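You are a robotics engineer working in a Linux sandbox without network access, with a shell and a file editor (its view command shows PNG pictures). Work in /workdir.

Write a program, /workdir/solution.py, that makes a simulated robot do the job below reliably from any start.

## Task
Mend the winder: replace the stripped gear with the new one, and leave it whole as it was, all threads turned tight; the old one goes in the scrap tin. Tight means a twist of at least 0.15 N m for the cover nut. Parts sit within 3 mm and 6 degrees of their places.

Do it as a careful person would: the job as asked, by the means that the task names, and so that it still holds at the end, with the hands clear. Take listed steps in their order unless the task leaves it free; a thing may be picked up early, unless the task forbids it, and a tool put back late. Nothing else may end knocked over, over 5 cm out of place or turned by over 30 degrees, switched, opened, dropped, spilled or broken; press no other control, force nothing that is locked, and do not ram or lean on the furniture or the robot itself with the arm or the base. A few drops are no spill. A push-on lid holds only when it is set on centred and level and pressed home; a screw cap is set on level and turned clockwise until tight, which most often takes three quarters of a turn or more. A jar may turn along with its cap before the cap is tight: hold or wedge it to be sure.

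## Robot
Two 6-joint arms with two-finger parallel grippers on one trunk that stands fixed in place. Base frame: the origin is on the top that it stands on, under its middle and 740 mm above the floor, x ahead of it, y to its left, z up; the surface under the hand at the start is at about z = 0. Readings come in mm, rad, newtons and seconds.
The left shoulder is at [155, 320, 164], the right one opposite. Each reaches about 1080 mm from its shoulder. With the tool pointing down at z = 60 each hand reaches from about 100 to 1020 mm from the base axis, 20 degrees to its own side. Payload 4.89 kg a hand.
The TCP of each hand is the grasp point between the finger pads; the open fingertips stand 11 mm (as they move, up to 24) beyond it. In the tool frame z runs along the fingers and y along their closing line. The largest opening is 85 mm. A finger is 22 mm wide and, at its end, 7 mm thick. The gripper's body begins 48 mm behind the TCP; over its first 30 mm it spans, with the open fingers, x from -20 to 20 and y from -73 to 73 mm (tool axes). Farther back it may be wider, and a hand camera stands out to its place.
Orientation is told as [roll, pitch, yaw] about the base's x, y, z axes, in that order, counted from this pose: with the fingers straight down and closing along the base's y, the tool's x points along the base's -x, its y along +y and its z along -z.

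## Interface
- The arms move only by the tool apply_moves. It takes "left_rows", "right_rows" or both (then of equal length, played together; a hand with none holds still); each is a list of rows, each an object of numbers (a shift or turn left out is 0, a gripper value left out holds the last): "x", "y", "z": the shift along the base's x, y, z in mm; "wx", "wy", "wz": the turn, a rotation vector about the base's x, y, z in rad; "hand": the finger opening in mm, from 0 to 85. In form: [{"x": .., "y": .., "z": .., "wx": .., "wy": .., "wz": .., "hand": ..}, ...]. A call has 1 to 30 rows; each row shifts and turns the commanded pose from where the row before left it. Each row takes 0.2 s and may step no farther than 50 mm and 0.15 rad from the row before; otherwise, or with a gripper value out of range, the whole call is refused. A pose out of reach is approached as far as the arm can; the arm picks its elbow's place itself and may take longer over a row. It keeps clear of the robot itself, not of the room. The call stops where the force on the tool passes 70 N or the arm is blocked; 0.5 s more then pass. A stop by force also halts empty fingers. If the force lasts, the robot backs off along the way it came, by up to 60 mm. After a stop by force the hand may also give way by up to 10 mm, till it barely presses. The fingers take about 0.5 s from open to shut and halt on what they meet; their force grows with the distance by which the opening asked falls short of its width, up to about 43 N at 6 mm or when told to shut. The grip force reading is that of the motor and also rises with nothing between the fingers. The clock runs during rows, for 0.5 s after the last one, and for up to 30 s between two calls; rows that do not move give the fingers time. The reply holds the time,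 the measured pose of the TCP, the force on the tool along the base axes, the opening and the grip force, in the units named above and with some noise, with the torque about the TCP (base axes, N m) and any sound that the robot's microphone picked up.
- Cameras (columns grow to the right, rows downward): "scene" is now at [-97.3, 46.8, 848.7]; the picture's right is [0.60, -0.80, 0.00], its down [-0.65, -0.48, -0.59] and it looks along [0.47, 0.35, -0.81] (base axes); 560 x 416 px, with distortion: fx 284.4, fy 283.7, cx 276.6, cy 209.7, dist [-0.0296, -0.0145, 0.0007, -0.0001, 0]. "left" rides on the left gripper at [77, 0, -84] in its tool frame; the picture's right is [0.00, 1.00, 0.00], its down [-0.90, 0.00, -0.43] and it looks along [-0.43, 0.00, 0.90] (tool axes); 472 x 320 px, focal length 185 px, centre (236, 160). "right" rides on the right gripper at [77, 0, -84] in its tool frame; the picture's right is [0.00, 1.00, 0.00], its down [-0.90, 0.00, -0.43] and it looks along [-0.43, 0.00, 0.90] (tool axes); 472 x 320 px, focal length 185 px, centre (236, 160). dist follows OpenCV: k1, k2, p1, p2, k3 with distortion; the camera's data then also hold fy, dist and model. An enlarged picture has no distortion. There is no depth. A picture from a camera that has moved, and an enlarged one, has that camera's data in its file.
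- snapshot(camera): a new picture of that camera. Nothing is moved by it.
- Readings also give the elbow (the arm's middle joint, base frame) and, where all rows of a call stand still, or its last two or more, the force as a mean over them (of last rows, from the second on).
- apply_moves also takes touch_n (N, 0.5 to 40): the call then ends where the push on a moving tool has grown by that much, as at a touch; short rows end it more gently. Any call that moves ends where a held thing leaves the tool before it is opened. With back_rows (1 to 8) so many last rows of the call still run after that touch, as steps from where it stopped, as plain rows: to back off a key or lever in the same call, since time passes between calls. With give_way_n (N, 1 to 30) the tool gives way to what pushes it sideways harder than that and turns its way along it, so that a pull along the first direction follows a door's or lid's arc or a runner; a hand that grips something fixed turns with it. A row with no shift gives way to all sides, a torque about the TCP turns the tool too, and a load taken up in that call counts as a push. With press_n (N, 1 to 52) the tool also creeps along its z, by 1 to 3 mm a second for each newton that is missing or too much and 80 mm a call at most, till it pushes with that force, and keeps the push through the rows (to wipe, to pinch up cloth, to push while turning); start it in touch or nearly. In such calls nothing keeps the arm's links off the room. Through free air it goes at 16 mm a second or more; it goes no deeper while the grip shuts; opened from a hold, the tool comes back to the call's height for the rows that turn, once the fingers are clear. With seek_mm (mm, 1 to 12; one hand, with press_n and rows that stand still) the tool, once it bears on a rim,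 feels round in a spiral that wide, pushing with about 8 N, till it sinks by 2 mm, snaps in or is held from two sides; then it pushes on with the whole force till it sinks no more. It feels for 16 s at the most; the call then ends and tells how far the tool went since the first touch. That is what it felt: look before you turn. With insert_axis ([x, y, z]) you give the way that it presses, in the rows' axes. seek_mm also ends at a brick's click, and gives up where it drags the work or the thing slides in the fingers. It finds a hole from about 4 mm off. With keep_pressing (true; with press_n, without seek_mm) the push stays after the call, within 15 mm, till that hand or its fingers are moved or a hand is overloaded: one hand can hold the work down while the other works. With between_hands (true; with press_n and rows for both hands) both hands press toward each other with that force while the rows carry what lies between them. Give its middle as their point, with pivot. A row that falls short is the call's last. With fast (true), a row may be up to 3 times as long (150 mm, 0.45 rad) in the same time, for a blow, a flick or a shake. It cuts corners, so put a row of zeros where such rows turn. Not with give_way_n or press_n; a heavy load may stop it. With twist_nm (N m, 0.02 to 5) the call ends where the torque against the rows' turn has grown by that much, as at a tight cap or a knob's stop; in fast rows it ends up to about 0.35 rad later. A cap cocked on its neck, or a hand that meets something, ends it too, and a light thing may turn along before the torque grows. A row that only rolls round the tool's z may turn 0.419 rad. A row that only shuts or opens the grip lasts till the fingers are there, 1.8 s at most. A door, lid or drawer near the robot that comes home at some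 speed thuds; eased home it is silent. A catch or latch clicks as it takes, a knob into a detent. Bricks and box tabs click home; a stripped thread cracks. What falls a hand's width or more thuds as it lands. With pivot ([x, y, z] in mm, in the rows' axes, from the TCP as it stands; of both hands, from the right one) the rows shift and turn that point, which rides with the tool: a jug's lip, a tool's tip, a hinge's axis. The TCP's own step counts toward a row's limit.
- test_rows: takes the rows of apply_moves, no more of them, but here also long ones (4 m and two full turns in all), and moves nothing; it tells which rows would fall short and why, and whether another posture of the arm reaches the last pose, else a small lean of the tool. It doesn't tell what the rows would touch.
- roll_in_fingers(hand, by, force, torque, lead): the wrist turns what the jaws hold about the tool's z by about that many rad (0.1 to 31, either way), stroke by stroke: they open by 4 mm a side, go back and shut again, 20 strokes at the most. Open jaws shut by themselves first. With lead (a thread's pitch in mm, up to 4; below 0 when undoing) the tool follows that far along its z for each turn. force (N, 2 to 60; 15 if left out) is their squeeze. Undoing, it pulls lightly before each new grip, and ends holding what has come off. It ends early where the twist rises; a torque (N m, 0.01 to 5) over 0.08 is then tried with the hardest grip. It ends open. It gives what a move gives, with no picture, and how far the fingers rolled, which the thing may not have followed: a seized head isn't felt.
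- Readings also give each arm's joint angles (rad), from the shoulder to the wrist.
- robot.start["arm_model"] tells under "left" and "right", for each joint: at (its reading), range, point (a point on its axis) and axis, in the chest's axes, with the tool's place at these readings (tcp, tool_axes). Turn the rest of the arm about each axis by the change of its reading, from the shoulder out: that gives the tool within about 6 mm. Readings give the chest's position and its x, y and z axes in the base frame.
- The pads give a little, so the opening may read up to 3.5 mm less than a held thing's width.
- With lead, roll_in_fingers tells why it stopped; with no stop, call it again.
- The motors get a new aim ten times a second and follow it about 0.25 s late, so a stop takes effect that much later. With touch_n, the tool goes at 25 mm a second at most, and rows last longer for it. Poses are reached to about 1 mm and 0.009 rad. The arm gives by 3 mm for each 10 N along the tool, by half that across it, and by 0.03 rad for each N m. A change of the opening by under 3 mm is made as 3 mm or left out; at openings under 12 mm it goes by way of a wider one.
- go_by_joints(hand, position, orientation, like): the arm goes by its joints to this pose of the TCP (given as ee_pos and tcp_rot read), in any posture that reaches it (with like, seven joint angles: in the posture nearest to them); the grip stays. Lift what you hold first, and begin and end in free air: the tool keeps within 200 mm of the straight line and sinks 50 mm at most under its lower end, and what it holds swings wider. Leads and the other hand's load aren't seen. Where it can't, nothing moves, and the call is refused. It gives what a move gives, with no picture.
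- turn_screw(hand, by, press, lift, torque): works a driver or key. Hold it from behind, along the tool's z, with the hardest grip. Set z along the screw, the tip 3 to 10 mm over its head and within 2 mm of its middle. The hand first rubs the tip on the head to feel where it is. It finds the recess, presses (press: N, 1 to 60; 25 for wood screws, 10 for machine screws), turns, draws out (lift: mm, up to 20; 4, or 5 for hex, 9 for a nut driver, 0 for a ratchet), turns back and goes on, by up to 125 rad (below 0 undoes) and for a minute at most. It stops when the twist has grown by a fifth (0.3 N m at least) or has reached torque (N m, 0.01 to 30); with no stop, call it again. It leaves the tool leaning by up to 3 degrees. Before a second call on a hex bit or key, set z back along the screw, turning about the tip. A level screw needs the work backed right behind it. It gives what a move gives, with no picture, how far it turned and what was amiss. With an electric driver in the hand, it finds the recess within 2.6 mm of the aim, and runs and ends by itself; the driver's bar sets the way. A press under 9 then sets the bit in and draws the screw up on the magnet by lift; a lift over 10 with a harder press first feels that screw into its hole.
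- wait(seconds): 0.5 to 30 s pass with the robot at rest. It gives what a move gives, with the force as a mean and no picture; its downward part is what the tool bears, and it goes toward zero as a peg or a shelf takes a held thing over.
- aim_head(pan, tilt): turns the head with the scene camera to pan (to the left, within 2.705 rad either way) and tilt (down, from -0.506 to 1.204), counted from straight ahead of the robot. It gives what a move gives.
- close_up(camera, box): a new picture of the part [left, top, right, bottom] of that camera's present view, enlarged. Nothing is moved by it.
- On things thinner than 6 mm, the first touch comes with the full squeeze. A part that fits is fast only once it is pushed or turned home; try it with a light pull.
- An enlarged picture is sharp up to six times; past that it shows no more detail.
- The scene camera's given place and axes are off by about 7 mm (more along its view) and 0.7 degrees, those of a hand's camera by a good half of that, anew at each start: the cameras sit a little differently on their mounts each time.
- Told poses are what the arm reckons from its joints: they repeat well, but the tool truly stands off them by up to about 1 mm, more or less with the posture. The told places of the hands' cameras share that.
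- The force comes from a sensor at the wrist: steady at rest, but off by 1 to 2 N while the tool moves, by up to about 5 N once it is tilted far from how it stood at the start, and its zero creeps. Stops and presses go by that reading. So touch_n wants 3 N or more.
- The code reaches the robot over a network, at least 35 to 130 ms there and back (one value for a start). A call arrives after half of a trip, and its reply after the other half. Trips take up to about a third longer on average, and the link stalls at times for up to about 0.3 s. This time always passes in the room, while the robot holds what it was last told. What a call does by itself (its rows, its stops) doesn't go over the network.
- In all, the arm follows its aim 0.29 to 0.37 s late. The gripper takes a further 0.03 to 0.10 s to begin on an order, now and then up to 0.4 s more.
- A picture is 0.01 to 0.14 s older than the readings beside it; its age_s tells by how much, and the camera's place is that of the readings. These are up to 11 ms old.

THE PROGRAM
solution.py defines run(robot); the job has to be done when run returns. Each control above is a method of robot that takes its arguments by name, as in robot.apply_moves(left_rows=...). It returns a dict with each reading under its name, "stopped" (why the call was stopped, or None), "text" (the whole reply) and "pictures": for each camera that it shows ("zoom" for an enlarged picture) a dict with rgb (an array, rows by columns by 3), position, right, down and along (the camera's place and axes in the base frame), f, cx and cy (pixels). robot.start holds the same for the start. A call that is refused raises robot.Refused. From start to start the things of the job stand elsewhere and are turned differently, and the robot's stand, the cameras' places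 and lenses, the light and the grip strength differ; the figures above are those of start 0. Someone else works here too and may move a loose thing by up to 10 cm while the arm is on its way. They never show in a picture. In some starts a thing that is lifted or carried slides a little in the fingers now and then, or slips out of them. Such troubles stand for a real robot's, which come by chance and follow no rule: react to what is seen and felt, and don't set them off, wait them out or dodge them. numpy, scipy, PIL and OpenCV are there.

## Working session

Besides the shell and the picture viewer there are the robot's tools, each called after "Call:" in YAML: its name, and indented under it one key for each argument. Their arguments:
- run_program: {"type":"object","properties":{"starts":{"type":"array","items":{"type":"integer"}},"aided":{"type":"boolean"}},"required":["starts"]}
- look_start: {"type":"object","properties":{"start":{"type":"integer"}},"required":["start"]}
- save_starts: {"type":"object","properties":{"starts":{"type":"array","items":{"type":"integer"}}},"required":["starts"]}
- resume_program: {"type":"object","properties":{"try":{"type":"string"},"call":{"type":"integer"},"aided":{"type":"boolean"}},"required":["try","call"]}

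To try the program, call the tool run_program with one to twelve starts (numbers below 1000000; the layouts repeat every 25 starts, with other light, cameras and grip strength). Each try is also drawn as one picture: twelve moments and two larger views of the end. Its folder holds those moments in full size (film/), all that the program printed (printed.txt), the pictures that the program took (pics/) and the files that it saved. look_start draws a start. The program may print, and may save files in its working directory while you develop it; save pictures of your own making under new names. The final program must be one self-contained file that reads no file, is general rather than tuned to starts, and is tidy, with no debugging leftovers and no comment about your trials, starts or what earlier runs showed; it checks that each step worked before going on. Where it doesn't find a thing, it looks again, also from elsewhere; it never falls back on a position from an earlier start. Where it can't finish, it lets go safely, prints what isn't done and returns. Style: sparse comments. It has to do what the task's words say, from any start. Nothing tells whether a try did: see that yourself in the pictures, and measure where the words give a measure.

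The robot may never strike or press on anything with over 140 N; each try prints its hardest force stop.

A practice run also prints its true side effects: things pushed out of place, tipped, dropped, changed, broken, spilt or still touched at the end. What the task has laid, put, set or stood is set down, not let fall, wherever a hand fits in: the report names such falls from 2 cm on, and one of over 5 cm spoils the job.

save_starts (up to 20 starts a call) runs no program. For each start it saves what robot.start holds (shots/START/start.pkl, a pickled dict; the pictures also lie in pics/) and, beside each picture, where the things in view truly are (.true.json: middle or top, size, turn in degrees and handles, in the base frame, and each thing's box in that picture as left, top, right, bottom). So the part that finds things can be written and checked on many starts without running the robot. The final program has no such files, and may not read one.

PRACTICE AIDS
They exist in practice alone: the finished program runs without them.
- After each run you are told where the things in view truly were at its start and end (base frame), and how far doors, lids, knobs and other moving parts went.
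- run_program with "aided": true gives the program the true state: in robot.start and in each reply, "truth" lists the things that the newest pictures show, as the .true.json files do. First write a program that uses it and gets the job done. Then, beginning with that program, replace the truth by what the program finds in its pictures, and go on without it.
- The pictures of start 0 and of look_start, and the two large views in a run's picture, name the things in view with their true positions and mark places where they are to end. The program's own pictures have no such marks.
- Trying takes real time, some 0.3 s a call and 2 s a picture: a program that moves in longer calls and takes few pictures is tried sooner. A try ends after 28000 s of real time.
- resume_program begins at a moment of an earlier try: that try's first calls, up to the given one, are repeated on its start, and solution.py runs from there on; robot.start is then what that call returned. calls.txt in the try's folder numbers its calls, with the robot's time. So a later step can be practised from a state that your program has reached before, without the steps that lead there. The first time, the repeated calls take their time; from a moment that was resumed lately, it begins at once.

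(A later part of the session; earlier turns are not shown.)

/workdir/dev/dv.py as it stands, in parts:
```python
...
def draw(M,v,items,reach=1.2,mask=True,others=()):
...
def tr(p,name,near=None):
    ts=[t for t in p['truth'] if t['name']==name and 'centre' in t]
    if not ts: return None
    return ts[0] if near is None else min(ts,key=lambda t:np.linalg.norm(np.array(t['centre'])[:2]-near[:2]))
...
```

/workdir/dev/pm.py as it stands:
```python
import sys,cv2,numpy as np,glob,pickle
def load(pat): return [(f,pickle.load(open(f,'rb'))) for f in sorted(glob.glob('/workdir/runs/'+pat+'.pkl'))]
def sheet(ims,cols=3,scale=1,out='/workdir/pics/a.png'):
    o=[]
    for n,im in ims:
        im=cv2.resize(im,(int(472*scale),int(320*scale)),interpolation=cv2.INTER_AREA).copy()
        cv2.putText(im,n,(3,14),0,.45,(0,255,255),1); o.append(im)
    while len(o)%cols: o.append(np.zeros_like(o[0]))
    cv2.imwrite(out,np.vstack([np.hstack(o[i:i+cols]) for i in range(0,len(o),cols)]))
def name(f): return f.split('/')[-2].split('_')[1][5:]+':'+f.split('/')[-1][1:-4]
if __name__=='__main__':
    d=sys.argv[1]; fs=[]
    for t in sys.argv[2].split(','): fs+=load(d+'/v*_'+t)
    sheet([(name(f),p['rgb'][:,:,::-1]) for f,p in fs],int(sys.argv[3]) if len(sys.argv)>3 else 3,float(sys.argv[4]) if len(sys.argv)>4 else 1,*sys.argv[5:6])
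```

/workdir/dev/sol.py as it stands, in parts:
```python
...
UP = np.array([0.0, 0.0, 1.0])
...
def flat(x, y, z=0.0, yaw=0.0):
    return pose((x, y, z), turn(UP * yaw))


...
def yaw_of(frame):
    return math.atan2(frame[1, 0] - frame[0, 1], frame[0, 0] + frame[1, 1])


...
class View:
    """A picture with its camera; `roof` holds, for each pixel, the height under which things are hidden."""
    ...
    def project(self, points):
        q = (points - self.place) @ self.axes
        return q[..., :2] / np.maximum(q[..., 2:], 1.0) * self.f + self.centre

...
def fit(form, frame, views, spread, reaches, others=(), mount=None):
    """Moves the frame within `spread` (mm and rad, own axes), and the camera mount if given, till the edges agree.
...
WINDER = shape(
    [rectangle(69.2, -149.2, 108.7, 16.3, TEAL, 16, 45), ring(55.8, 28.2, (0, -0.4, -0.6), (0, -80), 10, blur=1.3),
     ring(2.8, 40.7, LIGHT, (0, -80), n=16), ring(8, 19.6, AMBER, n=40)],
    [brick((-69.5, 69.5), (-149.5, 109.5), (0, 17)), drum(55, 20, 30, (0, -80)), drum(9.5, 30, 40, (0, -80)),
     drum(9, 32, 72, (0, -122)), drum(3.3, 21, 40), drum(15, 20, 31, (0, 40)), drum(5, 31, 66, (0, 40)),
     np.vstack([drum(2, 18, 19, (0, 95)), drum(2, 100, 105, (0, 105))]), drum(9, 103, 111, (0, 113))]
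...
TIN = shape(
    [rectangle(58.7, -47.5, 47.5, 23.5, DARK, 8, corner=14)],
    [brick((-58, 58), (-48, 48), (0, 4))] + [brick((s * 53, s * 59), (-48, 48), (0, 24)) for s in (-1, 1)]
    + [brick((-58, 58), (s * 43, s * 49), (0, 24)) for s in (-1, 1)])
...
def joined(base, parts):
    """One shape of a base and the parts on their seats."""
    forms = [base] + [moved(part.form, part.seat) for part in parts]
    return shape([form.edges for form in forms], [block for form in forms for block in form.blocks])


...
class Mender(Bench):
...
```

```bash
cd /workdir/runs && cut -c1-230 014_start4/log.txt | head -120
```

```text
   3.3 c1       mv r 12  p [379.3, -339.6, 339.4] [0.002, 0.0, 0.0] F [-0.1, 0.1, -0.5] Mz 0.01 g 85.3  
   3.3 c1 STEP 0 survey real 11
   5.6 c2       mv l 8  p [298.8, 199.7, 340.0] [0.002, -0.001, 0.0] F [0.3, 0.3, -0.2] Mz 0.01 g 85.3  
   5.6 c3     view 1
   5.6 c4     view 2
   5.6 c4     < find winder True at [306.8 211.4   0. ] y0 t0 ERR [-3.1 11.9  0.5] true y0 t0 [(0.9, 0.7), (0.89, 0.7), (0.89, 0.7)] 
   9.5 c6       mv l 12  p [307.0, 256.2, 190.0] [0.003, -0.001, 1.573] F [0.1, -0.2, 0.2] Mz 0.01 g 85.3  
   9.5 c7     view 3
   9.5 c8     view 4
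  12.9 c10       mv l 12  p [352.6, 210.6, 189.8] [-0.003, 0.0, -0.004] F [-0.1, 0.1, -0.3] Mz 0.01 g 85.3  
  12.9 c11     view 5
  12.9 c12     view 6
  16.3 c14       mv l 12  p [306.8, 166.8, 189.7] [-0.002, 0.002, -1.569] F [0.3, 0.0, 0.1] Mz 0.0 g 85.3  
  16.3 c15     view 7
  16.3 c16     view 8
  16.3 c16     < find new gear True at [148.9 104.6   0. ] y0 t0 ERR [-0.1 -1.4  0. ] true y-89 t0 [(0.8, 1.0), (0.36, 0.87), (0.35, 0.86)] 
  16.3 c16     < find scrap tin True at [229.4 448.6   0. ] y89 t0 [(0.72, 1.0), (0.57, 1.0), (0.55, 1.0)] 
  16.3 c16 mount [-0.28 -0.93 -0.11] [-4.74  0.98  1.62] gain [1.12 1.2  1.21] [(0.55, 1.0)]
  16.3 c16     winder at [310.2 199.9  -0. ] y-0 t0 ERR [0.2 0.4 0.5] true y0 t0
  16.3 c16     new gear at [148.9 104.6   0. ] y0 t0 ERR [-0.1 -1.4  0. ] true y-89 t0
  16.3 c16     scrap tin at [229.4 448.6   0. ] y89 t0
  16.3 c16 STEP 1 clear_away real 73
  16.3 c16   > take core
  16.3 c16   > line_up core
  18.9 c18       mv l 3  p [311.1, 239.7, 163.8] [-0.002, 0.002, -1.569] F [-0.1, -0.4, 0.0] Mz 0.01 g 53.2  
  18.9 c19     view 9
  18.9 c19     < sight core True at [310.3 239.8  52. ] y-0 t0 ERR [ 0.3 -0.2  0. ] true y0 t0 [(1.0, 0.67)] 
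  20.0 c20       mv l 2  p [310.1, 240.7, 162.9] [0.003, -0.005, -1.578] F [0.2, -0.1, -0.1] Mz 0.01 g 53.2  
  21.1 c21       mv l 2  p [310.0, 239.1, 162.9] [-0.002, 0.004, -1.569] F [0.1, 0.2, -0.1] Mz 0.01 g 53.2  
  22.2 c22       mv l 2  p [311.0, 239.5, 163.8] [-0.002, 0.002, -1.569] F [-0.1, -0.2, -0.2] Mz 0.01 g 53.2  
  23.3 c23       mv l 2  p [309.6, 240.2, 162.6] [0.004, -0.005, -1.569] F [0.3, -0.3, -0.1] Mz 0.01 g 53.2  
  24.2 c24       mv l 1  p [309.6, 240.2, 162.6] [0.004, -0.005, -1.569] F [0.1, -0.2, -0.1] Mz 0.01 g 53.2  
  24.2 c25     view 10
  24.2 c25     < sight core True at [310.1 239.9  52. ] y-0 t0 ERR [ 0.1 -0.1  0. ] true y0 t0 [(1.0, 0.67)] 
  25.4 c26       mv l 2  p [310.4, 240.5, 163.5] [-0.002, 0.002, -1.578] F [0.1, 0.1, -0.4] Mz 0.01 g 53.2  
  26.5 c27       mv l 2  p [310.0, 239.1, 163.6] [-0.002, 0.001, -1.569] F [0.0, 0.1, -0.4] Mz 0.0 g 53.2  
  27.6 c28       mv l 2  p [309.5, 240.1, 162.6] [-0.002, 0.001, -1.569] F [0.1, 0.2, -0.2] Mz -0.01 g 53.2  
  28.6 c29       mv l 2  p [310.6, 240.5, 163.6] [0.003, -0.005, -1.569] F [0.0, -0.1, -0.2] Mz 0.01 g 53.2  
  29.5 c30       mv l 1  p [310.6, 240.5, 163.6] [0.003, -0.005, -1.569] F [0.0, 0.0, -0.3] Mz 0.0 g 53.2  
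  29.5 c30   < line_up core  at [310.1 239.9  52. ] y-0 t0 ERR [ 0.1 -0.1  0. ] true y0 t0  
  29.5 c30   > close_on core
  30.6 c31       mv l 2  p [310.5, 239.3, 163.6] [-0.002, 0.002, -1.578] F [0.2, -0.2, -0.3] Mz 0.01 g 53.2  
  31.7 c32       mv l 2  p [309.7, 240.0, 163.5] [-0.002, 0.002, -1.569] F [0.5, -0.4, -0.5] Mz 0.0 g 53.2  
  32.8 c33       mv l 2  p [309.6, 240.0, 163.5] [0.003, -0.005, -1.569] F [0.8, -0.1, -0.2] Mz 0.0 g 53.2  
  33.9 c34       mv l 2  p [310.6, 240.4, 163.7] [0.007, 0.007, -1.569] F [0.3, -0.3, 0.3] Mz 0.0 g 53.2  
  37.8 c35       mv l 16 {'touch_n': 5} p [310.2, 239.2, 102.4] [0.007, 0.007, -1.569] F [0.1, -0.2, 0.0] Mz 0.0 g 53.2  
  38.9 c36       mv l 2  p [310.7, 240.5, 103.5] [-0.007, -0.002, -1.576] F [0.0, 0.1, 0.0] Mz 0.01 g 53.2  
  40.0 c37       mv l 2  p [310.3, 240.0, 102.6] [0.0, 0.002, -1.567] F [0.2, 0.1, 0.0] Mz 0.0 g 53.2  
  41.1 c38       mv l 1  p [310.2, 240.0, 102.8] [0.0, 0.002, -1.567] F [0.3, 0.0, 0.2] Mz 0.01 g 33.2  
  41.1 c38   < close_on core  at [310.1 239.9  52. ] y-0 t0 ERR [ 0.1 -0.1  0. ] true y0 t0  
  41.1 c38   > pull_core 
  44.3 c40       mv r 12  p [309.9, 133.5, 175.7] [0.546, 0.004, 0.002] F [0.3, 0.1, -1.0] Mz 0.0 g 0.0  
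  46.0 c41       mv r 5  p [311.0, 176.7, 106.0] [0.604, -0.009, 0.004] F [0.0, -18.1, 11.9] Mz 0.05 g 0.0  
  47.1 c42       mv l 1  p [309.4, 243.0, 99.6] [0.0, -0.03, -1.564] F [0.9, 16.6, -7.1] Mz 0.02 g 47.5  
  48.0 c43       mv r 1  p [310.5, 176.8, 103.0] [0.595, -0.007, 0.004] F [-0.6, -16.5, 6.6] Mz 0.03 g 0.0  
  49.5 c44       mv r 4  p [309.1, 136.9, 168.6] [0.501, 0.008, -0.005] F [-0.2, 0.7, -1.4] Mz -0.03 g 0.0  
  49.5 c44 SNAG the right arm did not get where it was sent
  49.5 c44   > regroup 
  50.6 c45       mv l 1  p [310.3, 239.9, 102.8] [0.005, -0.004, -1.567] F [0.2, 0.1, -0.3] Mz 0.0 g 57.5  
  53.2 c46       mv l 10 {'touch_n': 10} p [309.8, 240.0, 143.0] [0.005, -0.004, -1.567] F [0.2, 0.0, -0.2] Mz 0.0 g 57.5  
  53.2 c46   < regroup     
  53.2 c46   > take core
  53.2 c46   > line_up core
  54.4 c48       mv l 2  p [309.9, 239.9, 163.8] [0.002, 0.005, -1.576] F [-0.1, -0.1, -0.4] Mz 0.0 g 53.7  
  54.4 c49     view 11
  54.4 c49     < sight core True at [310.2 240.1  52. ] y-0 t0 ERR [0.2 0.1 0. ] true y0 t0 [(1.0, 0.67)] 
  55.6 c50       mv l 2  p [310.5, 240.3, 162.5] [-0.007, 0.0, -1.576] F [0.0, -0.2, -0.4] Mz -0.01 g 53.7  
  56.7 c51       mv l 2  p [309.5, 239.8, 163.6] [0.005, -0.003, -1.567] F [0.3, -0.2, -0.3] Mz 0.01 g 53.7  
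  57.8 c52       mv l 2  p [310.5, 240.4, 163.4] [0.002, 0.004, -1.567] F [0.0, 0.1, 0.0] Mz 0.0 g 53.7  
  58.9 c53       mv l 2  p [310.6, 240.2, 162.3] [-0.007, 0.0, -1.576] F [0.4, 0.4, -0.2] Mz 0.0 g 53.7  
  59.8 c54       mv l 1  p [310.6, 240.2, 162.4] [-0.007, 0.0, -1.576] F [0.0, 0.2, -0.1] Mz 0.01 g 53.7  
  59.8 c55     view 12
  59.8 c55     < sight core True at [310.3 239.8  52. ] y-0 t0 ERR [ 0.3 -0.2  0. ] true y0 t0 [(1.0, 0.67)] 
  61.0 c56       mv l 2  p [310.3, 239.0, 163.4] [0.004, -0.003, -1.569] F [0.2, 0.3, -0.2] Mz 0.01 g 53.7  
  62.1 c57       mv l 2  p [309.5, 240.0, 163.2] [0.004, -0.003, -1.569] F [0.2, -0.1, -0.2] Mz 0.01 g 53.7  
  63.2 c58       mv l 2  p [310.6, 240.4, 163.4] [0.0, 0.005, -1.578] F [0.0, 0.1, -0.1] Mz 0.01 g 53.7  
  64.2 c59       mv l 2  p [311.0, 239.4, 163.3] [-0.009, 0.0, -1.569] F [0.2, 0.4, 0.1] Mz 0.02 g 53.7  
  65.1 c60       mv l 1  p [311.0, 239.4, 163.3] [-0.007, 0.0, -1.569] F [0.1, 0.4, 0.0] Mz 0.02 g 53.7  
  65.1 c60   < line_up core  at [310.3 239.8  52. ] y-0 t0 ERR [ 0.3 -0.2  0. ] true y0 t0  
  65.1 c60   > close_on core
  66.2 c61       mv l 2  p [309.7, 240.0, 163.1] [0.003, -0.004, -1.569] F [0.0, 0.0, -0.2] Mz 0.02 g 53.7  
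  67.3 c62       mv l 2  p [311.0, 239.6, 163.1] [0.0, 0.005, -1.569] F [0.0, 0.1, -0.3] Mz 0.0 g 53.7  
  68.4 c63       mv l 2  p [309.8, 239.7, 163.0] [-0.002, -0.005, -1.576] F [0.2, 0.0, -0.3] Mz 0.01 g 53.7  
  69.5 c64       mv l 2  p [310.3, 240.2, 163.2] [0.005, -0.002, -1.567] F [0.0, 0.2, -0.1] Mz 0.01 g 53.7  
  73.4 c65       mv l 16 {'touch_n': 5} p [310.4, 240.3, 102.9] [0.005, -0.002, -1.567] F [0.1, 0.1, -0.1] Mz 0.02 g 53.7  
  74.5 c66       mv l 2  p [309.9, 239.7, 102.7] [-0.005, 0.0, -1.574] F [0.1, 0.2, 0.2] Mz 0.01 g 53.7  
  75.6 c67       mv l 2  p [310.7, 240.1, 103.9] [0.002, 0.005, -1.574] F [0.0, -0.1, -0.4] Mz 0.02 g 53.7  
  76.7 c68       mv l 2  p [310.2, 238.8, 102.7] [-0.005, 0.0, -1.566] F [0.1, 0.0, 0.0] Mz 0.02 g 53.7  
  77.8 c69       mv l 2  p [310.6, 239.9, 102.8] [0.007, -0.002, -1.574] F [0.0, 0.3, -0.2] Mz 0.02 g 53.7  
  79.4 c70       mv l 1  p [310.8, 240.3, 103.8] [0.007, -0.002, -1.574] F [0.1, 0.4, 0.0] Mz 0.01 g 33.2  
  79.4 c70   < close_on core  at [310.3 239.8  52. ] y-0 t0 ERR [ 0.3 -0.2  0. ] true y0 t0  
  79.4 c70   > pull_core 
  80.6 c72       mv r 2  p [309.7, 132.8, 175.0] [0.548, -0.002, 0.002] F [-0.1, 0.9, -1.7] Mz -0.03 g 0.0  
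  82.3 c73       mv r 4  p [311.1, 180.3, 98.2] [0.557, 0.0, 0.002] F [1.2, -0.1, -3.2] Mz 0.01 g 0.0  
  83.8 c74       mv r 5 {'touch_n': 5} p [310.9, 179.9, 88.8] [0.548, 0.0, 0.002] F [0.5, -0.1, -0.5] Mz 0.02 g 0.0  row 5 (right hand): the force on the tool changed by as much as  
  84.9 c75       mv r 2  p [310.9, 179.8, 88.7] [0.553, -0.002, 0.002] F [-1.3, -2.0, 9.5] Mz 0.02 g 0.0  
  86.0 c76       mv l 2  p [310.5, 240.1, 104.5] [0.009, -0.002, -1.574] F [1.5, -0.1, -9.3] Mz 0.0 g 33.2  
  87.1 c77       mv l 2  p [310.2, 240.0, 104.6] [0.014, 0.0, -1.575] F [4.2, -1.7, -21.5] Mz 0.0 g 33.2  
  88.2 c78       mv l 2  p [310.9, 240.3, 115.9] [0.007, -0.002, -1.574] F [-0.1, 0.1, -0.8] Mz 0.0 g 33.2  ['heard: pop']
  89.1 c79       mv r 1  p [311.0, 179.7, 98.8] [0.548, 0.0, 0.002] F [-0.2, 0.0, -1.0] Mz -0.03 g 0.0  
  90.6 c80       mv r 4  p [310.1, 133.3, 175.6] [0.548, 0.0, -0.007] F [0.1, 0.9, -1.6] Mz -0.01 g 0.0  
  93.8 c82       mv r 12  p [380.3, -340.1, 340.6] [0.002, 0.0, 0.0] F [0.6, 0.2, -1.1] Mz -0.01 g 0.0  
  93.8 c82   < pull_core     
  95.1 c83       mv l 3 {'touch_n': 8} p [310.6, 240.2, 127.7] [0.005, -0.002, -1.574] F [0.0, 0.1, -0.8] Mz 0.0 g 33.2  
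  95.1 c83   < take core  at [310.  239.8  75.9] y-0 t0 ERR [ 0.1 -0.3 23.9] true y0 t0  
  95.1 c83   > park core
  95.1 c84     view 13
  95.1 c84     < check_hold core True at [310.2 239.7  77. ] y-0 t0 ERR [-0.7 -0.5  1. ] true y0 t1 [(0.91, 0.5), (0.91, 0.5), (0.87, 0.5)] d [0.1  0.26 1.06] [ 0.   0.2 -0. ]
  98.3 c86       mv l 10  p [430.2, 420.8, 65.1] [0.007, -0.002, -1.574] F [0.4, 0.3, -0.2] Mz 0.01 g 33.2  
 100.0 c87       mv l 6 {'touch_n': 4.0} p [430.5, 421.0, 51.3] [0.005, -0.002, -1.574] F [-0.1, 0.1, 1.1] Mz 0.01 g 33.2  row 6 (left hand): the force on the tool changed by as much as w 
 101.1 c88       mv l 1  p [430.5, 421.0, 51.3] [0.005, -0.002, -1.574] F [0.1, 0.2, 0.3] Mz 0.01 g 47.5  
 102.6 c89       mv l 4  p [430.4, 420.8, 114.3] [0.007, -0.001, -1.574] F [0.5, 0.2, -0.3] Mz -0.01 g 47.5  
 102.6 c90     view 14
 102.6 c90     < sight core True at [431.  420.5   0. ] y-0 t0 ERR [-0.   0.5  0. ] true y0 t0 [(1.0, 0.67)] 
 102.6 c90   < park core  at [431.  420.5   0. ] y-0 t0 ERR [-0.   0.5  0. ] true y0 t0  
 104.6 c91       mv l 6  p [430.2, 420.8, 213.8] [0.007, -0.001, -1.574] F [-0.1, 0.4, -0.5] Mz -0.01 g 47.5  
```

```bash
cd /workdir/runs && for s in 0 2 21; do echo == $s; grep -A3 "> pull_core" 014_start$s/log.txt | grep mv | cut -c1-150; done; grep -n -B2 -A14 "tab" ../dev/e5.py | head -70; ls 014_start2/film; cat 014_start2/calls.txt | sed -n 36,46p | cut -c1-200
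```

```text
== 0
  85.8 c68       mv r 13  p [309.9, 183.4, 175.2] [0.55, 0.0, 0.001] F [0.4, 0.6, 0.0] Mz 0.03 g 0.0  
  87.3 c69       mv r 4  p [311.5, 226.8, 105.3] [0.604, -0.003, 0.002] F [0.1, -17.2, 13.2] Mz 0.09 g 0.0  
  88.4 c70       mv l 1  p [310.5, 292.9, 100.5] [-0.002, -0.028, -1.567] F [0.3, 18.2, -6.2] Mz -0.02 g 47.5  
 108.8 c89       mv r 2  p [310.4, 183.1, 175.7] [0.552, 0.004, 0.005] F [0.2, 1.2, -0.3] Mz 0.0 g 0.0  
 110.5 c90       mv r 5  p [310.5, 226.5, 105.5] [0.605, -0.002, 0.005] F [0.6, -17.4, 13.8] Mz 0.1 g 0.0  
 111.6 c91       mv l 1  p [310.0, 293.5, 99.9] [-0.011, -0.024, -1.562] F [0.3, 17.6, -7.4] Mz -0.02 g 46.8  
 144.8 c121       mv r 2  p [310.4, 182.5, 175.3] [0.544, -0.002, 0.005] F [0.5, 0.8, 0.1] Mz 0.02 g 0.0  
 147.4 c122       mv r 5  p [309.9, 229.6, 97.5] [0.55, -0.003, 0.007] F [-0.1, 1.2, -1.6] Mz 0.05 g 0.0  
 149.0 c123       mv r 5 {'touch_n': 5} p [310.0, 229.8, 88.5] [0.554, -0.002, 0.005] F [0.6, 1.0, 1.0] Mz 0.07 g 0.0  row 5 (right hand): the force o
== 2
  46.7 c42       mv r 13  p [259.6, 183.5, 175.3] [0.547, 0.005, 0.002] F [0.6, -0.9, 2.2] Mz 0.05 g 0.0  
  48.3 c43       mv r 4  p [260.9, 226.8, 105.1] [0.602, -0.005, -0.005] F [0.4, -19.1, 15.2] Mz 0.11 g 0.0  
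  49.4 c44       mv l 1  p [261.0, 293.0, 100.4] [-0.003, -0.033, -1.573] F [-0.3, 16.5, -7.7] Mz -0.04 g 47.6  
  65.6 c58       mv r 2  p [259.8, 182.6, 175.5] [0.543, -0.002, 0.0] F [0.7, -0.7, 1.8] Mz 0.05 g 0.0  
  67.4 c59       mv r 5  p [261.0, 226.1, 105.1] [0.607, -0.002, 0.002] F [0.3, -19.8, 15.6] Mz 0.11 g 0.0  
  68.5 c60       mv l 1  p [260.6, 293.1, 100.1] [-0.002, -0.023, -1.57] F [-0.1, 17.8, -7.7] Mz 0.02 g 47.6  
  96.0 c84       mv r 2  p [260.2, 183.6, 175.5] [0.551, -0.003, -0.002] F [0.8, -0.6, 1.7] Mz 0.05 g 0.0  
  97.5 c85       mv r 4  p [260.8, 226.3, 105.6] [0.606, -0.007, -0.002] F [-0.2, -19.8, 15.9] Mz 0.1 g 0.0  
  98.7 c86       mv l 1  p [260.5, 292.7, 100.4] [-0.002, -0.024, -1.571] F [0.3, 17.5, -7.2] Mz 0.02 g 47.6  
 118.3 c103       mv r 2  p [260.5, 182.3, 175.4] [0.548, -0.004, -0.002] F [0.7, -0.7, 1.8] Mz 0.02 g 0.0  
 120.0 c104       mv r 5  p [260.9, 226.8, 106.3] [0.606, -0.007, -0.002] F [1.0, -20.9, 16.4] Mz 0.12 g 0.0  
 121.2 c105       mv l 1  p [260.2, 292.6, 99.4] [0.0, -0.028, -1.571] F [0.8, 19.2, -6.8] Mz 0.02 g 47.6  
 147.8 c128       mv r 2  p [259.4, 183.2, 175.9] [0.55, -0.005, 0.0] F [0.8, -0.8, 1.6] Mz 0.05 g 0.0  
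 149.6 c129       mv r 5  p [260.8, 227.2, 105.0] [0.608, -0.002, 0.0] F [0.5, -19.5, 15.3] Mz 0.11 g 0.0  
 151.1 c130       mv l 1  p [260.4, 292.1, 100.2] [-0.002, -0.035, -1.569] F [0.8, 18.1, -5.9] Mz 0.02 g 47.6  
 177.5 c153       mv r 2  p [260.2, 183.0, 175.2] [0.548, -0.002, 0.002] F [1.1, -0.9, 1.6] Mz 0.07 g 0.0  
 179.0 c154       mv r 4  p [261.0, 226.7, 104.9] [0.602, -0.005, 0.003] F [0.0, -19.9, 15.4] Mz 0.1 g 0.0  
 180.2 c155       mv l 1  p [260.3, 292.7, 100.4] [-0.003, -0.032, -1.567] F [0.1, 17.8, -7.4] Mz 0.01 g 47.6  
== 21
  62.7 c49       mv r 11  p [310.5, 82.1, 175.1] [0.546, 0.003, 0.005] F [-0.4, 0.5, 1.9] Mz -0.03 g 0.0  
  64.2 c50       mv r 4  p [311.7, 125.6, 105.0] [0.6, -0.003, 0.005] F [-0.9, -17.3, 14.9] Mz 0.03 g 0.0  
  65.3 c51       mv l 1  p [310.2, 192.1, 99.9] [0.002, -0.024, -1.562] F [1.4, 17.2, -6.4] Mz 0.04 g 47.5  
  86.9 c70       mv r 2  p [309.6, 82.5, 175.3] [0.547, -0.002, 0.007] F [-0.3, 0.7, 1.5] Mz -0.06 g 0.0  
  88.4 c71       mv r 4  p [311.3, 125.8, 105.7] [0.6, -0.006, 0.005] F [-0.3, -17.5, 15.9] Mz 0.0 g 0.0  
  89.5 c72       mv l 1  p [310.0, 192.9, 99.8] [-0.002, -0.019, -1.564] F [0.2, 17.4, -7.0] Mz -0.04 g 47.5  
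 112.3 c92       mv r 2  p [310.7, 82.7, 176.1] [0.546, -0.002, 0.012] F [-0.3, 1.2, 1.1] Mz -0.04 g 0.0  
 114.0 c93       mv r 5  p [311.5, 126.1, 104.8] [0.607, -0.009, 0.004] F [-0.3, -16.8, 14.8] Mz 0.03 g 0.0  
 115.1 c94       mv l 1  p [309.8, 192.5, 100.6] [-0.005, -0.019, -1.567] F [0.4, 16.3, -6.7] Mz -0.05 g 47.5  
 140.3 c116       mv r 2  p [309.8, 82.2, 175.3] [0.55, -0.003, 0.009] F [0.1, 1.7, 1.8] Mz 0.0 g 0.0  
 142.0 c117       mv r 5  p [311.6, 126.2, 105.2] [0.602, -0.01, 0.009] F [-1.5, -16.9, 14.4] Mz 0.01 g 0.0  
 143.1 c118       mv l 1  p [310.0, 192.2, 100.7] [-0.004, -0.026, -1.564] F [1.7, 17.9, -7.2] Mz 0.03 g 47.5  
 176.9 c148       mv r 2  p [309.6, 82.2, 175.3] [0.543, 0.0, 0.009] F [-0.2, 0.7, 1.6] Mz -0.02 g 0.0  
 179.6 c149       mv r 5  p [310.5, 129.1, 98.5] [0.548, -0.002, 0.011] F [-0.9, 1.4, 0.2] Mz -0.03 g 0.0  
 181.2 c150       mv r 5 {'touch_n': 5} p [310.8, 129.2, 88.4] [0.551, -0.002, 0.01] F [-0.4, 0.7, 3.0] Mz -0.05 g 0.0  row 5 (right hand): the force 
46-        L.go([*s,115],[*s,33]); L.touch(-12); L.show('nut down'); L.grip(40); L.go([*s,120]); L.snap('nutset'); L.zoom('nutsetz',[*s,20],6); L.T('cover nut',s)
47-    L.go([X,Y+10,140,H],hand=35); L.snap('cover'); L.zoom('coverz',[X,Y+10,48],2); C=L.T('gear cover'); X,Y=C[0],C[1]-17
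48:    L.go([X,Y-7,100],[X,Y-7,76]); L.show('at tab'); L.grip(0); L.show('tab'); L.snap('covergrip')
49-    L.go([X,Y-7,106],step=15); L.show('lift'); L.snap('coverheld'); L.T('gear cover')
50-    vs=max([np.array(p) for p in ([X-80,Y-215],[X+70,Y-215],[X,Y-215])],key=lambda p:min(np.linalg.norm(p-q) for q in (G[:2],spots[0],spots[1],cs)))
51-    L.go([X,Y-7,120],[*vs,120],[*vs,40]); L.touch(-14); L.show('cover down'); L.grip(35); L.go([*vs,130]); L.snap('coverset'); L.T('gear cover')
52-    L.go([X,Y+40,120]); L.snap('old'); L.zoom('oldz',[X,Y,35],3.5); L.T('stripped gear')
53-    L.go([X,Y,100],[X,Y,58]); L.show('at hub'); L.grip(0); L.show('hub'); L.go([X,Y,110],step=15); L.show('lift'); L.snap('oldheld'); L.zoom('oldheldz',L.p+[0,0,-25],3); L.T('stripped gear')
54-    L.go([X,Y+60,150]); L.snap('pin'); L.zoom('pinz',[X,Y,35],4)
55-    L.go([G[0]+40,G[1],150,0]); L.snap('new'); L.zoom('newz',[G[0],G[1],15],5); L.T('gear')
00_0s.png
01_12s.png
02_29s.png
03_43s.png
04_63s.png
05_75s.png
06_95s.png
07_108s.png
08_129s.png
09_145s.png
10_171s.png
11_183s.png
36 38.6 s apply_moves
37 39.8 s apply_moves
38 40.9 s apply_moves
39 42.1 s apply_moves
40 43.2 s apply_moves
41 43.4 s test_rows
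42 46.7 s apply_moves
43 48.3 s apply_moves
44 49.4 s apply_moves
45 50.4 s apply_moves
46 51.9 s apply_moves
```

View /workdir/runs/014_start2/film.png

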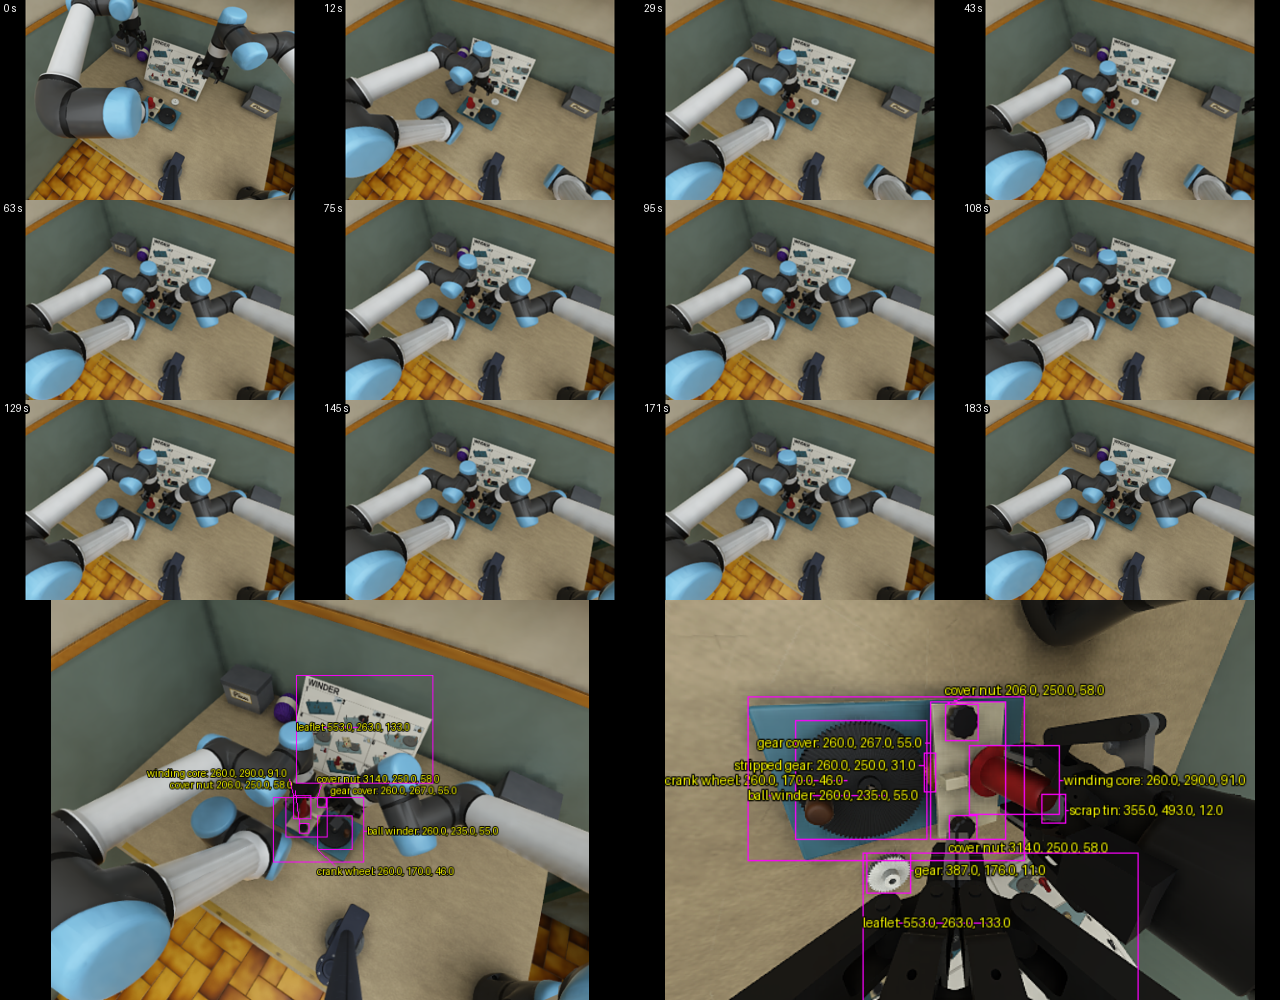

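```bash
cd /workdir && sed -n 1,32p dev/e5.py | cut -c1-260; grep -n "R \|right" runs/010_start2/printed.txt | head -20 | cut -c1-200
```

```text
H=math.pi/2
def run(robot):
    L=Arm(robot,'left'); R=Arm(robot,'right')
    w=truth(robot.start,'ball winder')[0]['centre']; X,Y=w[0],w[1]+15
    G=np.array(truth(robot.start,'gear')[0]['centre'])
    R.go([400,-200,330])
    try:
        L.rows([dict(z=20,y=-20,wz=.3),dict(wz=-.3)]); ROLL[0]=.415; print('roll+move ok')
    except robot.Refused as e: print(e)
    L.go([X-20,Y,330]); L.snap('survey0')
    L.go([X,Y-40,330,H]); L.snap('survey1')
    L.go([X,Y+40,190,H]); L.snap('cal1'); L.zoom('cal1z',[X,Y,48],1.8)
    L.go([X+60,Y,190,0]); L.snap('cal0'); L.zoom('cal0z',[X,Y,48],1.8)
    L.go([X,Y-40,190,-H]); L.snap('cal2'); L.zoom('cal2z',[X,Y,48],1.8)
    L.go([X,Y+40,190],[X,Y+40,104],hand=55); L.grip(0); L.show('core')
    tilt=.55; ax=np.array([0,math.sin(tilt),-math.cos(tilt)])
    tip=np.array([X,Y-7,66+4.])
    tgt=tip-24*ax
    d=tgt-ax*90-R.c; n=math.ceil(np.linalg.norm(d)/49)
    R.rows([dict(x=d[0]/n,y=d[1]/n,z=d[2]/n,wx=tilt/n,hand=0)]*n); R.go(tgt+[0,0,6]); R.show('R over')
    R.touch(-14,5); R.show('R touch')
    R.rows([{'z':-5},{'z':0},{'z':0}]); R.show('R press')
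    L.r=R.r; L.snap('hold'); robot.snapshot(camera='scene')
    for i in range(6):
        L.rows([{'z':2}]*2); L.show('pull'); print('    RF',L.r['right_force'])
        if 'pop' in L.r['text']: break
    R.go(R.c+[0,0,10],tgt-ax*90); R.rows([dict(x=-d[0]/n,y=-d[1]/n,z=-d[2]/n,wx=-tilt/n)]*n)
    L.r=R.r
    L.go([X,Y+40,135]); L.snap('coreheld'); L.zoom('coreheldz',L.p+[0,0,-20],2); L.T('winding core'); L.T('ball winder')
    spots=[np.array(p) for p in ([X+130,Y+20],[X-130,Y-60],[X+130,Y-60],[X-130,Y-140],[X+130,Y-140],[X+60,Y-215],[X-40,Y-215],[X+130,Y-215]) if np.linalg.norm(p-G[:2])>90]
    cs=min([np.array(p) for p in ([X+60,Y-300],[X-60,Y-300],[X+130,Y-330])if np.linalg.norm(p-G[:2])>100],key=lambda p:-p[1])
    L.go([X+60,Y-20,150],[*cs,150],[*cs,58]); L.touch(-12); L.show('core down'); L.grip(60); L.go([*cs,150]); L.snap('coreset'); L.T('winding core')
3:R over t 22.8 p [259.8 230.3  96.9] e [-0.2 -0.2  0.4] rpy [0.55, 0.002, -0.002] F [ 0.8 -0.6  2.2] Mz 0.04 gap 0.0 29.7  
4:R touch t 24.6 p [259.9 230.4  88.1] e [-0.1 -0.1  0. ] rpy [0.55, 0.003, -0.002] F [ 0.6 -0.5  2.7] Mz 0.03 gap 0.0 30.0 row 5 (right): the force on the tool changed by as much as was asked; the  
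5:R press t 25.9 p [259.8 230.2  88. ] e [-0.2 -0.3  4.9] rpy [0.555, 0.002, -0.002] F [-0.7 -2.6 13. ] Mz 0.01 gap 0.0 29.4  
```

View /workdir/runs/014_start2/film/11_183s.png

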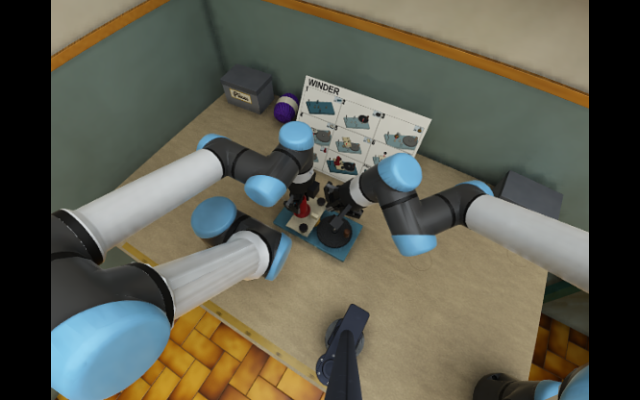

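```bash
cd /workdir/runs && grep -v " mv \|view" 014_start0/log.txt | head -40 | cut -c1-170; for s in 2 21 22 24; do grep -A4 "^ *[0-9.]* c[0-9]* mount" 014_start$s/log.txt | cut -c1-150; grep "find" 014_start$s/log.txt | cut -c1-190; done
```

```text
   3.3 c1 STEP 0 survey real 14
   6.0 c4     < find winder True at [310.8 248.    0. ] y0 t0 ERR [ 0.9 -1.5  0.5] true y0 t0 [(0.95, 0.71), (0.95, 0.71), (0.28, 0.71)] 
  16.2 c16     < find new gear True at [364.8  34.9   0. ] y0 t0 ERR [ 1.8 -1.1  0. ] true y126 t0 [(0.72, 0.92), (0.34, 0.86), (0.26, 0.84)] 
  16.2 c16     < find scrap tin False  [(0.58, 1.0), (0.53, 1.0), (0.33, 1.0)] 
  16.2 c16     < find scrap tin False  [(0.54, 1.0), (0.46, 0.7), (0.17, 1.0)] 
  16.2 c16     < find scrap tin False  [(0.52, 1.0), (0.52, 0.82), (0.24, 0.94)] 
  16.2 c16     < find scrap tin False  [(0.46, 1.0), (0.42, 1.0), (0.38, 1.0)] 
  16.2 c16   > locate scrap tin
  22.4 c18     < find scrap tin False  [(0.53, 1.0), (0.45, 1.0), (0.43, 0.73)] 
  25.0 c20     < find scrap tin False  [(0.36, 0.91), (0.29, 1.0), (0.25, 1.0)] 
  28.2 c22     < find scrap tin False  [(0.47, 1.0), (0.34, 1.0), (0.26, 0.97)] 
  31.7 c24     < find scrap tin False  [(0.55, 1.0), (0.45, 1.0), (0.34, 1.0)] 
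  37.5 c26     < find scrap tin False  [(0.38, 0.83), (0.37, 1.0), (0.37, 0.95)] 
  37.5 c26 SNAG the scrap tin was not found
  37.5 c26   > regroup 
  40.4 c28   < regroup     
  43.5 c31     < find winder True at [309.7 249.4   0. ] y0 t0 ERR [-0.3 -0.1  0.5] true y0 t0 [(0.95, 0.71), (0.94, 0.71), (0.27, 0.71)] 
  53.9 c43     < find new gear True at [364.   35.4   0. ] y0 t0 ERR [ 1.  -0.6  0. ] true y126 t0 [(0.74, 0.93), (0.32, 0.88), (0.26, 0.86)] 
  53.9 c43     < find scrap tin False  [(0.57, 1.0), (0.38, 1.0), (0.38, 0.92)] 
  53.9 c43     < find scrap tin True at [331.7 548.9   0. ] y28 t0 [(0.63, 1.0), (0.54, 1.0), (0.24, 0.74)] 
  53.9 c43 mount [-0.11 -0.22 -0.31] [ 3.91  1.15 -5.89] gain [1.18 1.21 1.24] [(0.54, 1.0)]
  53.9 c43     winder at [310.1 249.9   0. ] y0 t0 ERR [0.1 0.4 0.5] true y0 t0
  53.9 c43     new gear at [364.   35.4   0. ] y0 t0 ERR [ 1.  -0.6  0. ] true y126 t0
  53.9 c43     scrap tin at [331.7 548.9   0. ] y28 t0
  53.9 c43 STEP 1 clear_away real 217
  53.9 c43   > take core
  53.9 c43   > line_up core
  58.2 c46     < sight core True at [310.3 289.9  52. ] y0 t0 ERR [ 0.3 -0.1  0. ] true y0 t0 [(1.0, 0.67)] 
  63.5 c52     < sight core True at [310.4 290.   52. ] y0 t0 ERR [0.4 0.  0. ] true y0 t0 [(1.0, 0.68)] 
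  68.8 c57   < line_up core  at [310.4 290.   52. ] y0 t0 ERR [0.4 0.  0. ] true y0 t0  
  68.8 c57   > close_on core
  82.4 c66   < close_on core  at [310.4 290.   52. ] y0 t0 ERR [0.4 0.  0. ] true y0 t0  
  82.4 c66   > pull_core 
  90.7 c72 SNAG the right arm did not get where it was sent
  90.7 c72   > regroup 
  94.5 c74   < regroup     
  94.5 c74   > take core
  94.5 c74   > line_up core
  95.6 c77     < sight core True at [310.2 290.1  52. ] y0 t0 ERR [0.2 0.1 0. ] true y0 t0 [(1.0, 0.67)] 
  97.7 c80     < sight core True at [310.3 289.9  52. ] y0 t0 ERR [ 0.3 -0.1  0. ] true y0 t0 [(1.0, 0.68)] 
  15.2 c16 mount [-0.37  0.27  0.62] [-2.61 -2.57 -2.15] gain [1.01 1.03 1.04] [(0.66, 1.0)]
  15.2 c16     winder at [260.3 249.9   0. ] y-0 t0 ERR [0.3 0.4 0.5] true y0 t0
  15.2 c16     new gear at [389.1 175.4   0. ] y0 t0 ERR [ 2.1 -0.6  0. ] true y5 t0
  15.2 c16     scrap tin at [491.7 123.6   0. ] y90 t0 ERR [ 136.7 -369.4    0. ] true y-31 t0
  15.2 c16 STEP 1 clear_away real 59
   5.2 c4     < find winder True at [261.  248.9   0. ] y0 t0 ERR [ 1.1 -0.6  0.5] true y0 t0 [(0.98, 0.72), (0.98, 0.72), (0.98, 0.72)] 
  15.2 c16     < find new gear True at [389.1 175.4   0. ] y0 t0 ERR [ 2.1 -0.6  0. ] true y5 t0 [(0.78, 1.0), (0.38, 0.89), (0.35, 0.89)] 
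  15.2 c16     < find scrap tin True at [491.7 123.6   0. ] y90 t0 ERR [ 136.7 -369.4    0. ] true y-31 t0 [(0.68, 1.0), (0.66, 1.0), (0.64, 1.0)] 
  29.2 c24 mount [-0.18 -0.3  -0.35] [ 0.85  3.68 -3.18] gain [1.07 1.07 1.06] [(0.32, 0.91)]
  29.2 c24     winder at [309.8 149.   -0. ] y0 t0 ERR [-0.1 -0.5  0.5] true y0 t0
  29.2 c24     new gear at [103.5  24.6   0. ] y-0 t0 ERR [-1.5 -2.4  0. ] true y189 t0
  29.2 c24     scrap tin at [289.7 405.7   0. ] y68 t0
  29.2 c24 STEP 1 clear_away real 126
   5.2 c4     < find winder True at [306.6 151.    0. ] y0 t0 ERR [-3.3  1.5  0.5] true y0 t0 [(0.87, 0.69), (0.86, 0.69), (0.86, 0.69)] 
  16.0 c16     < find new gear False  [(0.44, 0.89), (0.44, 0.76), (0.34, 0.86)] 
  16.0 c16     < find new gear False  [(0.3, 0.93), (0.13, 0.84), (0.12, 0.91)] 
  16.0 c16     < find new gear False  [(0.4, 0.72), (0.33, 0.88), (0.29, 0.84)] 
  16.0 c16     < find new gear False  [(0.45, 0.89), (0.23, 0.9), (0.15, 0.89)] 
  20.7 c18     < find new gear False  [(0.43, 0.74), (0.42, 0.86), (0.38, 0.91)] 
  22.9 c20     < find new gear False  [(0.39, 0.88), (0.28, 0.88), (0.11, 0.9)] 
  25.8 c22     < find new gear False  [(0.39, 0.94), (0.28, 0.9), (0.26, 0.99)] 
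  29.2 c24     < find new gear True at [103.5  24.6   0. ] y-0 t0 ERR [-1.5 -2.4  0. ] true y189 t0 [(0.78, 1.0), (0.33, 0.91), (0.12, 0.89)] 
  29.2 c24     < find scrap tin True at [289.7 405.7   0. ] y68 t0 [(0.68, 1.0), (0.48, 1.0), (0.32, 0.91)] 
  15.5 c16 mount [ 0.5  -0.21 -0.33] [ 4.7   6.03 -3.18] gain [0.88 0.89 0.89] [(0.56, 1.0)]
  15.5 c16     winder at [308.5 200.   -0. ] y-1 t0 ERR [-1.7  0.5  0.5] true y0 t0
  15.5 c16     new gear at [452.9 151.    0. ] y-0 t0 ERR [-4.1 -3.   0. ] true y78 t0
  15.5 c16     scrap tin at [273.6 455.6   0. ] y94 t0 ERR [-1.4 -2.4  0. ] true y4 t0
  15.5 c16 STEP 1 clear_away real 73
   5.2 c4     < find winder True at [305.7 196.6   0. ] y-1 t0 ERR [-4.4 -2.9  0.5] true y0 t0 [(0.94, 0.71), (0.94, 0.71), (0.92, 0.7)] 
  15.5 c16     < find new gear True at [452.9 151.    0. ] y-0 t0 ERR [-4.1 -3.   0. ] true y78 t0 [(0.72, 0.92), (0.42, 0.86), (0.34, 0.84)] 
  15.5 c16     < find scrap tin True at [273.6 455.6   0. ] y94 t0 ERR [-1.4 -2.4  0. ] true y4 t0 [(0.68, 1.0), (0.56, 1.0), (0.44, 1.0)] 
  28.4 c24 mount [0.36 0.34 0.28] [ 0.56 -1.82 -0.3 ] gain [0.99 1.   1.  ] [(0.53, 1.0)]
  28.4 c24     winder at [310.9 201.2  -0. ] y-0 t0 ERR [0.8 1.7 0.5] true y0 t0
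  28.4 c24     new gear at [ 85.4 195.9   0. ] y0 t0 ERR [3.4 0.9 0. ] true y-34 t0
  28.4 c24     scrap tin at [329.6 524.9   0. ] y90 t0
  28.4 c24 STEP 1 clear_away real 106
   5.5 c4     < find winder True at [315.1 197.3   0. ] y-0 t0 ERR [ 5.1 -2.2  0.5] true y0 t0 [(0.95, 0.7), (0.95, 0.7), (0.95, 0.7)] 
  15.7 c16     < find new gear False  [(0.32, 0.86), (0.31, 0.86), (0.23, 0.86)] 
  15.7 c16     < find new gear False  [(0.59, 0.91), (0.34, 0.89), (0.15, 0.9)] 
  15.7 c16     < find new gear False  [(0.34, 0.69), (0.25, 0.88), (0.21, 0.87)] 
  15.7 c16     < find new gear False  [(0.55, 0.92), (0.26, 0.89), (0.25, 0.9)] 
  20.2 c18     < find new gear False  [(0.42, 0.86), (0.35, 0.88), (0.24, 0.8)] 
  22.4 c20     < find new gear False  [(0.35, 0.86), (0.25, 0.88), (0.19, 0.88)] 
  25.2 c22     < find new gear False  [(0.41, 0.88), (0.36, 0.87), (0.28, 0.87)] 
  28.4 c24     < find new gear True at [ 85.4 195.9   0. ] y0 t0 ERR [3.4 0.9 0. ] true y-34 t0 [(0.67, 0.9), (0.5, 0.89), (0.29, 0.88)] 
  28.4 c24     < find scrap tin False  [(0.57, 1.0), (0.49, 0.75), (0.42, 1.0)] 
  28.4 c24     < find scrap tin True at [329.6 524.9   0. ] y90 t0 [(0.67, 1.0), (0.53, 1.0), (0.5, 1.0)] 
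```

```bash
cd /workdir/dev && cat > lv.py <<'E'
from dv import *; import sol as M; from sol import *; import time
class R: pass
def mender(s=0):
    r=R(); r.start=pickle.load(open(f'/workdir/shots/0/start.pkl','rb')); return Mender(r)
def views(run,ids=None,mount=None):
    out=[]
    for f,d in load(run+'/v*'):
        n=int(f.split('/')[-1][1:4])
        if ids is None or n in ids:
            v=View(d['pic'],d['mount'] if mount is None else mount,d['tool'],d['gap'],d['gain']); v.d=d; v.n=n; v.p=d; v.tag=run[4:].replace('start','')+':'+f.split('/')[-1][1:-4]; out.append(v)
    return out
def bgr(v): return np.clip(v.rgb,0,255).astype(np.uint8)[:,:,::-1]
def drawv(v,items,reach=1.2,others=(),mask=False):
    r=v.rgb; v.rgb=np.clip(r,0,255); im=draw(M,v,items,reach,mask,others); v.rgb=r; return im
def state(run,k): return pickle.load(open(f'/workdir/runs/{run}/state{k}.pkl','rb'))
E
cat > t8.py <<'E'
from lv import *
m=mender(); whole=joined(WINDER,[m.cover,*m.nuts,m.core]); ims=[]
for s in (22,24,21,4):
    run=f'014_start{s}'; st=state(run,1); mount=st['mount'].copy(); V=views(run,range(2,9),mount); f=st['parts'][0][1]
    print(s,f[:3,3],np.degrees(yaw_of(f)),tr(V[0].d,'ball winder')['centre'])
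    for k in range(2):
        f,sh,_=fit(whole,f,V,[20,20,0,0,0,.2],(3,2,1.5,1.2,1.2),mount=mount); print('  ',f[:3,3],np.degrees(yaw_of(f)),sh,np.degrees(mount[:3]),mount[3:])
    for v in V:
        g,sh,_=fit(whole,f,[v],[8,8,0,0,0,.2],(2,1.5,1.2)); print('     ',v.n,(g-f)[:2,3],round(np.degrees(yaw_of(g)),2),round(sh,2))
    if s==22: ims=[(v.tag,drawv(v,[(whole,f)])) for v in V[1:]]
sheet(ims,2,1.5)
E
python3 t8.py
```

```text
22 [308.45 199.96  -0.  ] -0.5086421675905051 [310.0, 185.0, 55.0]
   [308.45 199.96  -0.  ] -0.5066251736529614 0.8774678784080225 [ 0.5  -0.21 -0.33] [ 4.7   6.02 -3.18]
   [308.45 199.96  -0.  ] -0.5048611694957088 0.8755875900971483 [ 0.5  -0.21 -0.33] [ 4.69  6.02 -3.18]
      2 [-2.09 -0.88] -0.54 0.92
      3 [-0.06 -0.09] -0.55 0.98
      4 [-0.04  0.04] -0.49 1.0
      5 [-0.   -0.09] -0.56 0.95
      6 [ 0.09 -0.03] -0.55 0.97
      7 [-0.05  0.11] -0.47 0.93
      8 [0.02 0.01] -0.45 0.95
24 [310.89 201.17  -0.  ] -0.4373407577073128 [310.0, 185.0, 55.0]
   [310.89 201.17  -0.  ] -0.43495515043240507 0.9504672897196261 [0.36 0.34 0.28] [ 0.55 -1.81 -0.3 ]
   [310.89 201.17  -0.  ] -0.4394715399296067 0.9498442367601246 [0.36 0.34 0.29] [ 0.56 -1.82 -0.3 ]
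      2 [-0.07 -0.42] -0.37 0.96
      3 [0.15 0.03] -0.4 0.95
      4 [0.19 0.11] -0.38 1.0
      5 [-0.1   0.15] -0.43 0.93
      6 [-0.09  0.09] -0.44 0.99
      7 [-0.02 -0.13] -0.45 0.94
      8 [ 0.04 -0.17] -0.43 0.94
21 [309.82 148.98  -0.  ] 0.40774969266952715 [310.0, 135.0, 55.0]
   [309.82 148.98  -0.  ] 0.40577770646730915 0.919576059850374 [-0.18 -0.3  -0.35] [ 0.85  3.68 -3.18]
   [309.82 148.98  -0.  ] 0.40605174279193246 0.9192643391521197 [-0.18 -0.3  -0.35] [ 0.85  3.68 -3.18]
      2 [0.11 0.09] 0.51 0.85
      3 [-0.04 -0.01] 0.39 0.91
      4 [0.02 0.09] 0.41 0.99
      5 [-0.2  -0.05] 0.38 0.93
      6 [-0.07 -0.05] 0.41 0.97
      7 [0.06 0.15] 0.41 0.94
      8 [ 0.08 -0.07] 0.44 0.93
4 [310.2 199.9  -0. ] -0.028135260740495074 [310.0, 185.0, 55.0]
   [310.2 199.9  -0. ] -0.028664726755047016 0.9289868380777472 [-0.28 -0.93 -0.11] [-4.74  0.99  1.62]
   [310.2 199.9  -0. ] -0.028518198627421058 0.9292929292929293 [-0.28 -0.93 -0.11] [-4.74  0.99  1.62]
      2 [-0.13 -0.19] 0.12 0.88
      3 [ 0.03 -0.01] -0.02 0.95
      4 [0.07 0.06] -0.0 0.98
      5 [-0.03  0.04] -0.04 0.91
      6 [-0.09 -0.01] -0.01 0.97
      7 [0.03 0.14] -0.03 0.93
      8 [ 0.07 -0.12] 0.0 0.94
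```

```bash
cd /workdir/dev && cat > t9.py <<'E'
from lv import *
ims=[]
for s in (0,2,21,22,24,4):
    run=f'014_start{s}'; st=state(run,1); V=views(run,range(2,9),st['mount'])
    t=[x for v in views(run) for x in v.d['truth'] if x['name']=='scrap tin'][0]
    if s==0: print(t)
    c=t.get('centre',t.get('top')); f=flat(c[0],c[1],0,np.radians(t['yaw']))
    for v in (V[0],V[1]):
        uv=v.project(f[:3,3]+UP*10); 
        if not(0<uv[0]<472 and 0<uv[1]<320): v=V[5]; uv=v.project(f[:3,3]+UP*10)
        for im in (cv2.resize(bgr(v),None,fx=2,fy=2,interpolation=cv2.INTER_CUBIC),drawv(v,[(TIN,f)],1.5)):
            im=cv2.copyMakeBorder(im,200,200,200,200,0); x,y=(uv*2+200).astype(int); ims.append((v.tag,im[y-80:y+80,x-118:x+118]))
sheet(ims,4,.75)
E
python3 t9.py
```

```text
{'name': 'scrap tin', 'top': [346.0, 542.0, 4.0], 'size': [104.0, 84.0], 'yaw': -62.0}
```

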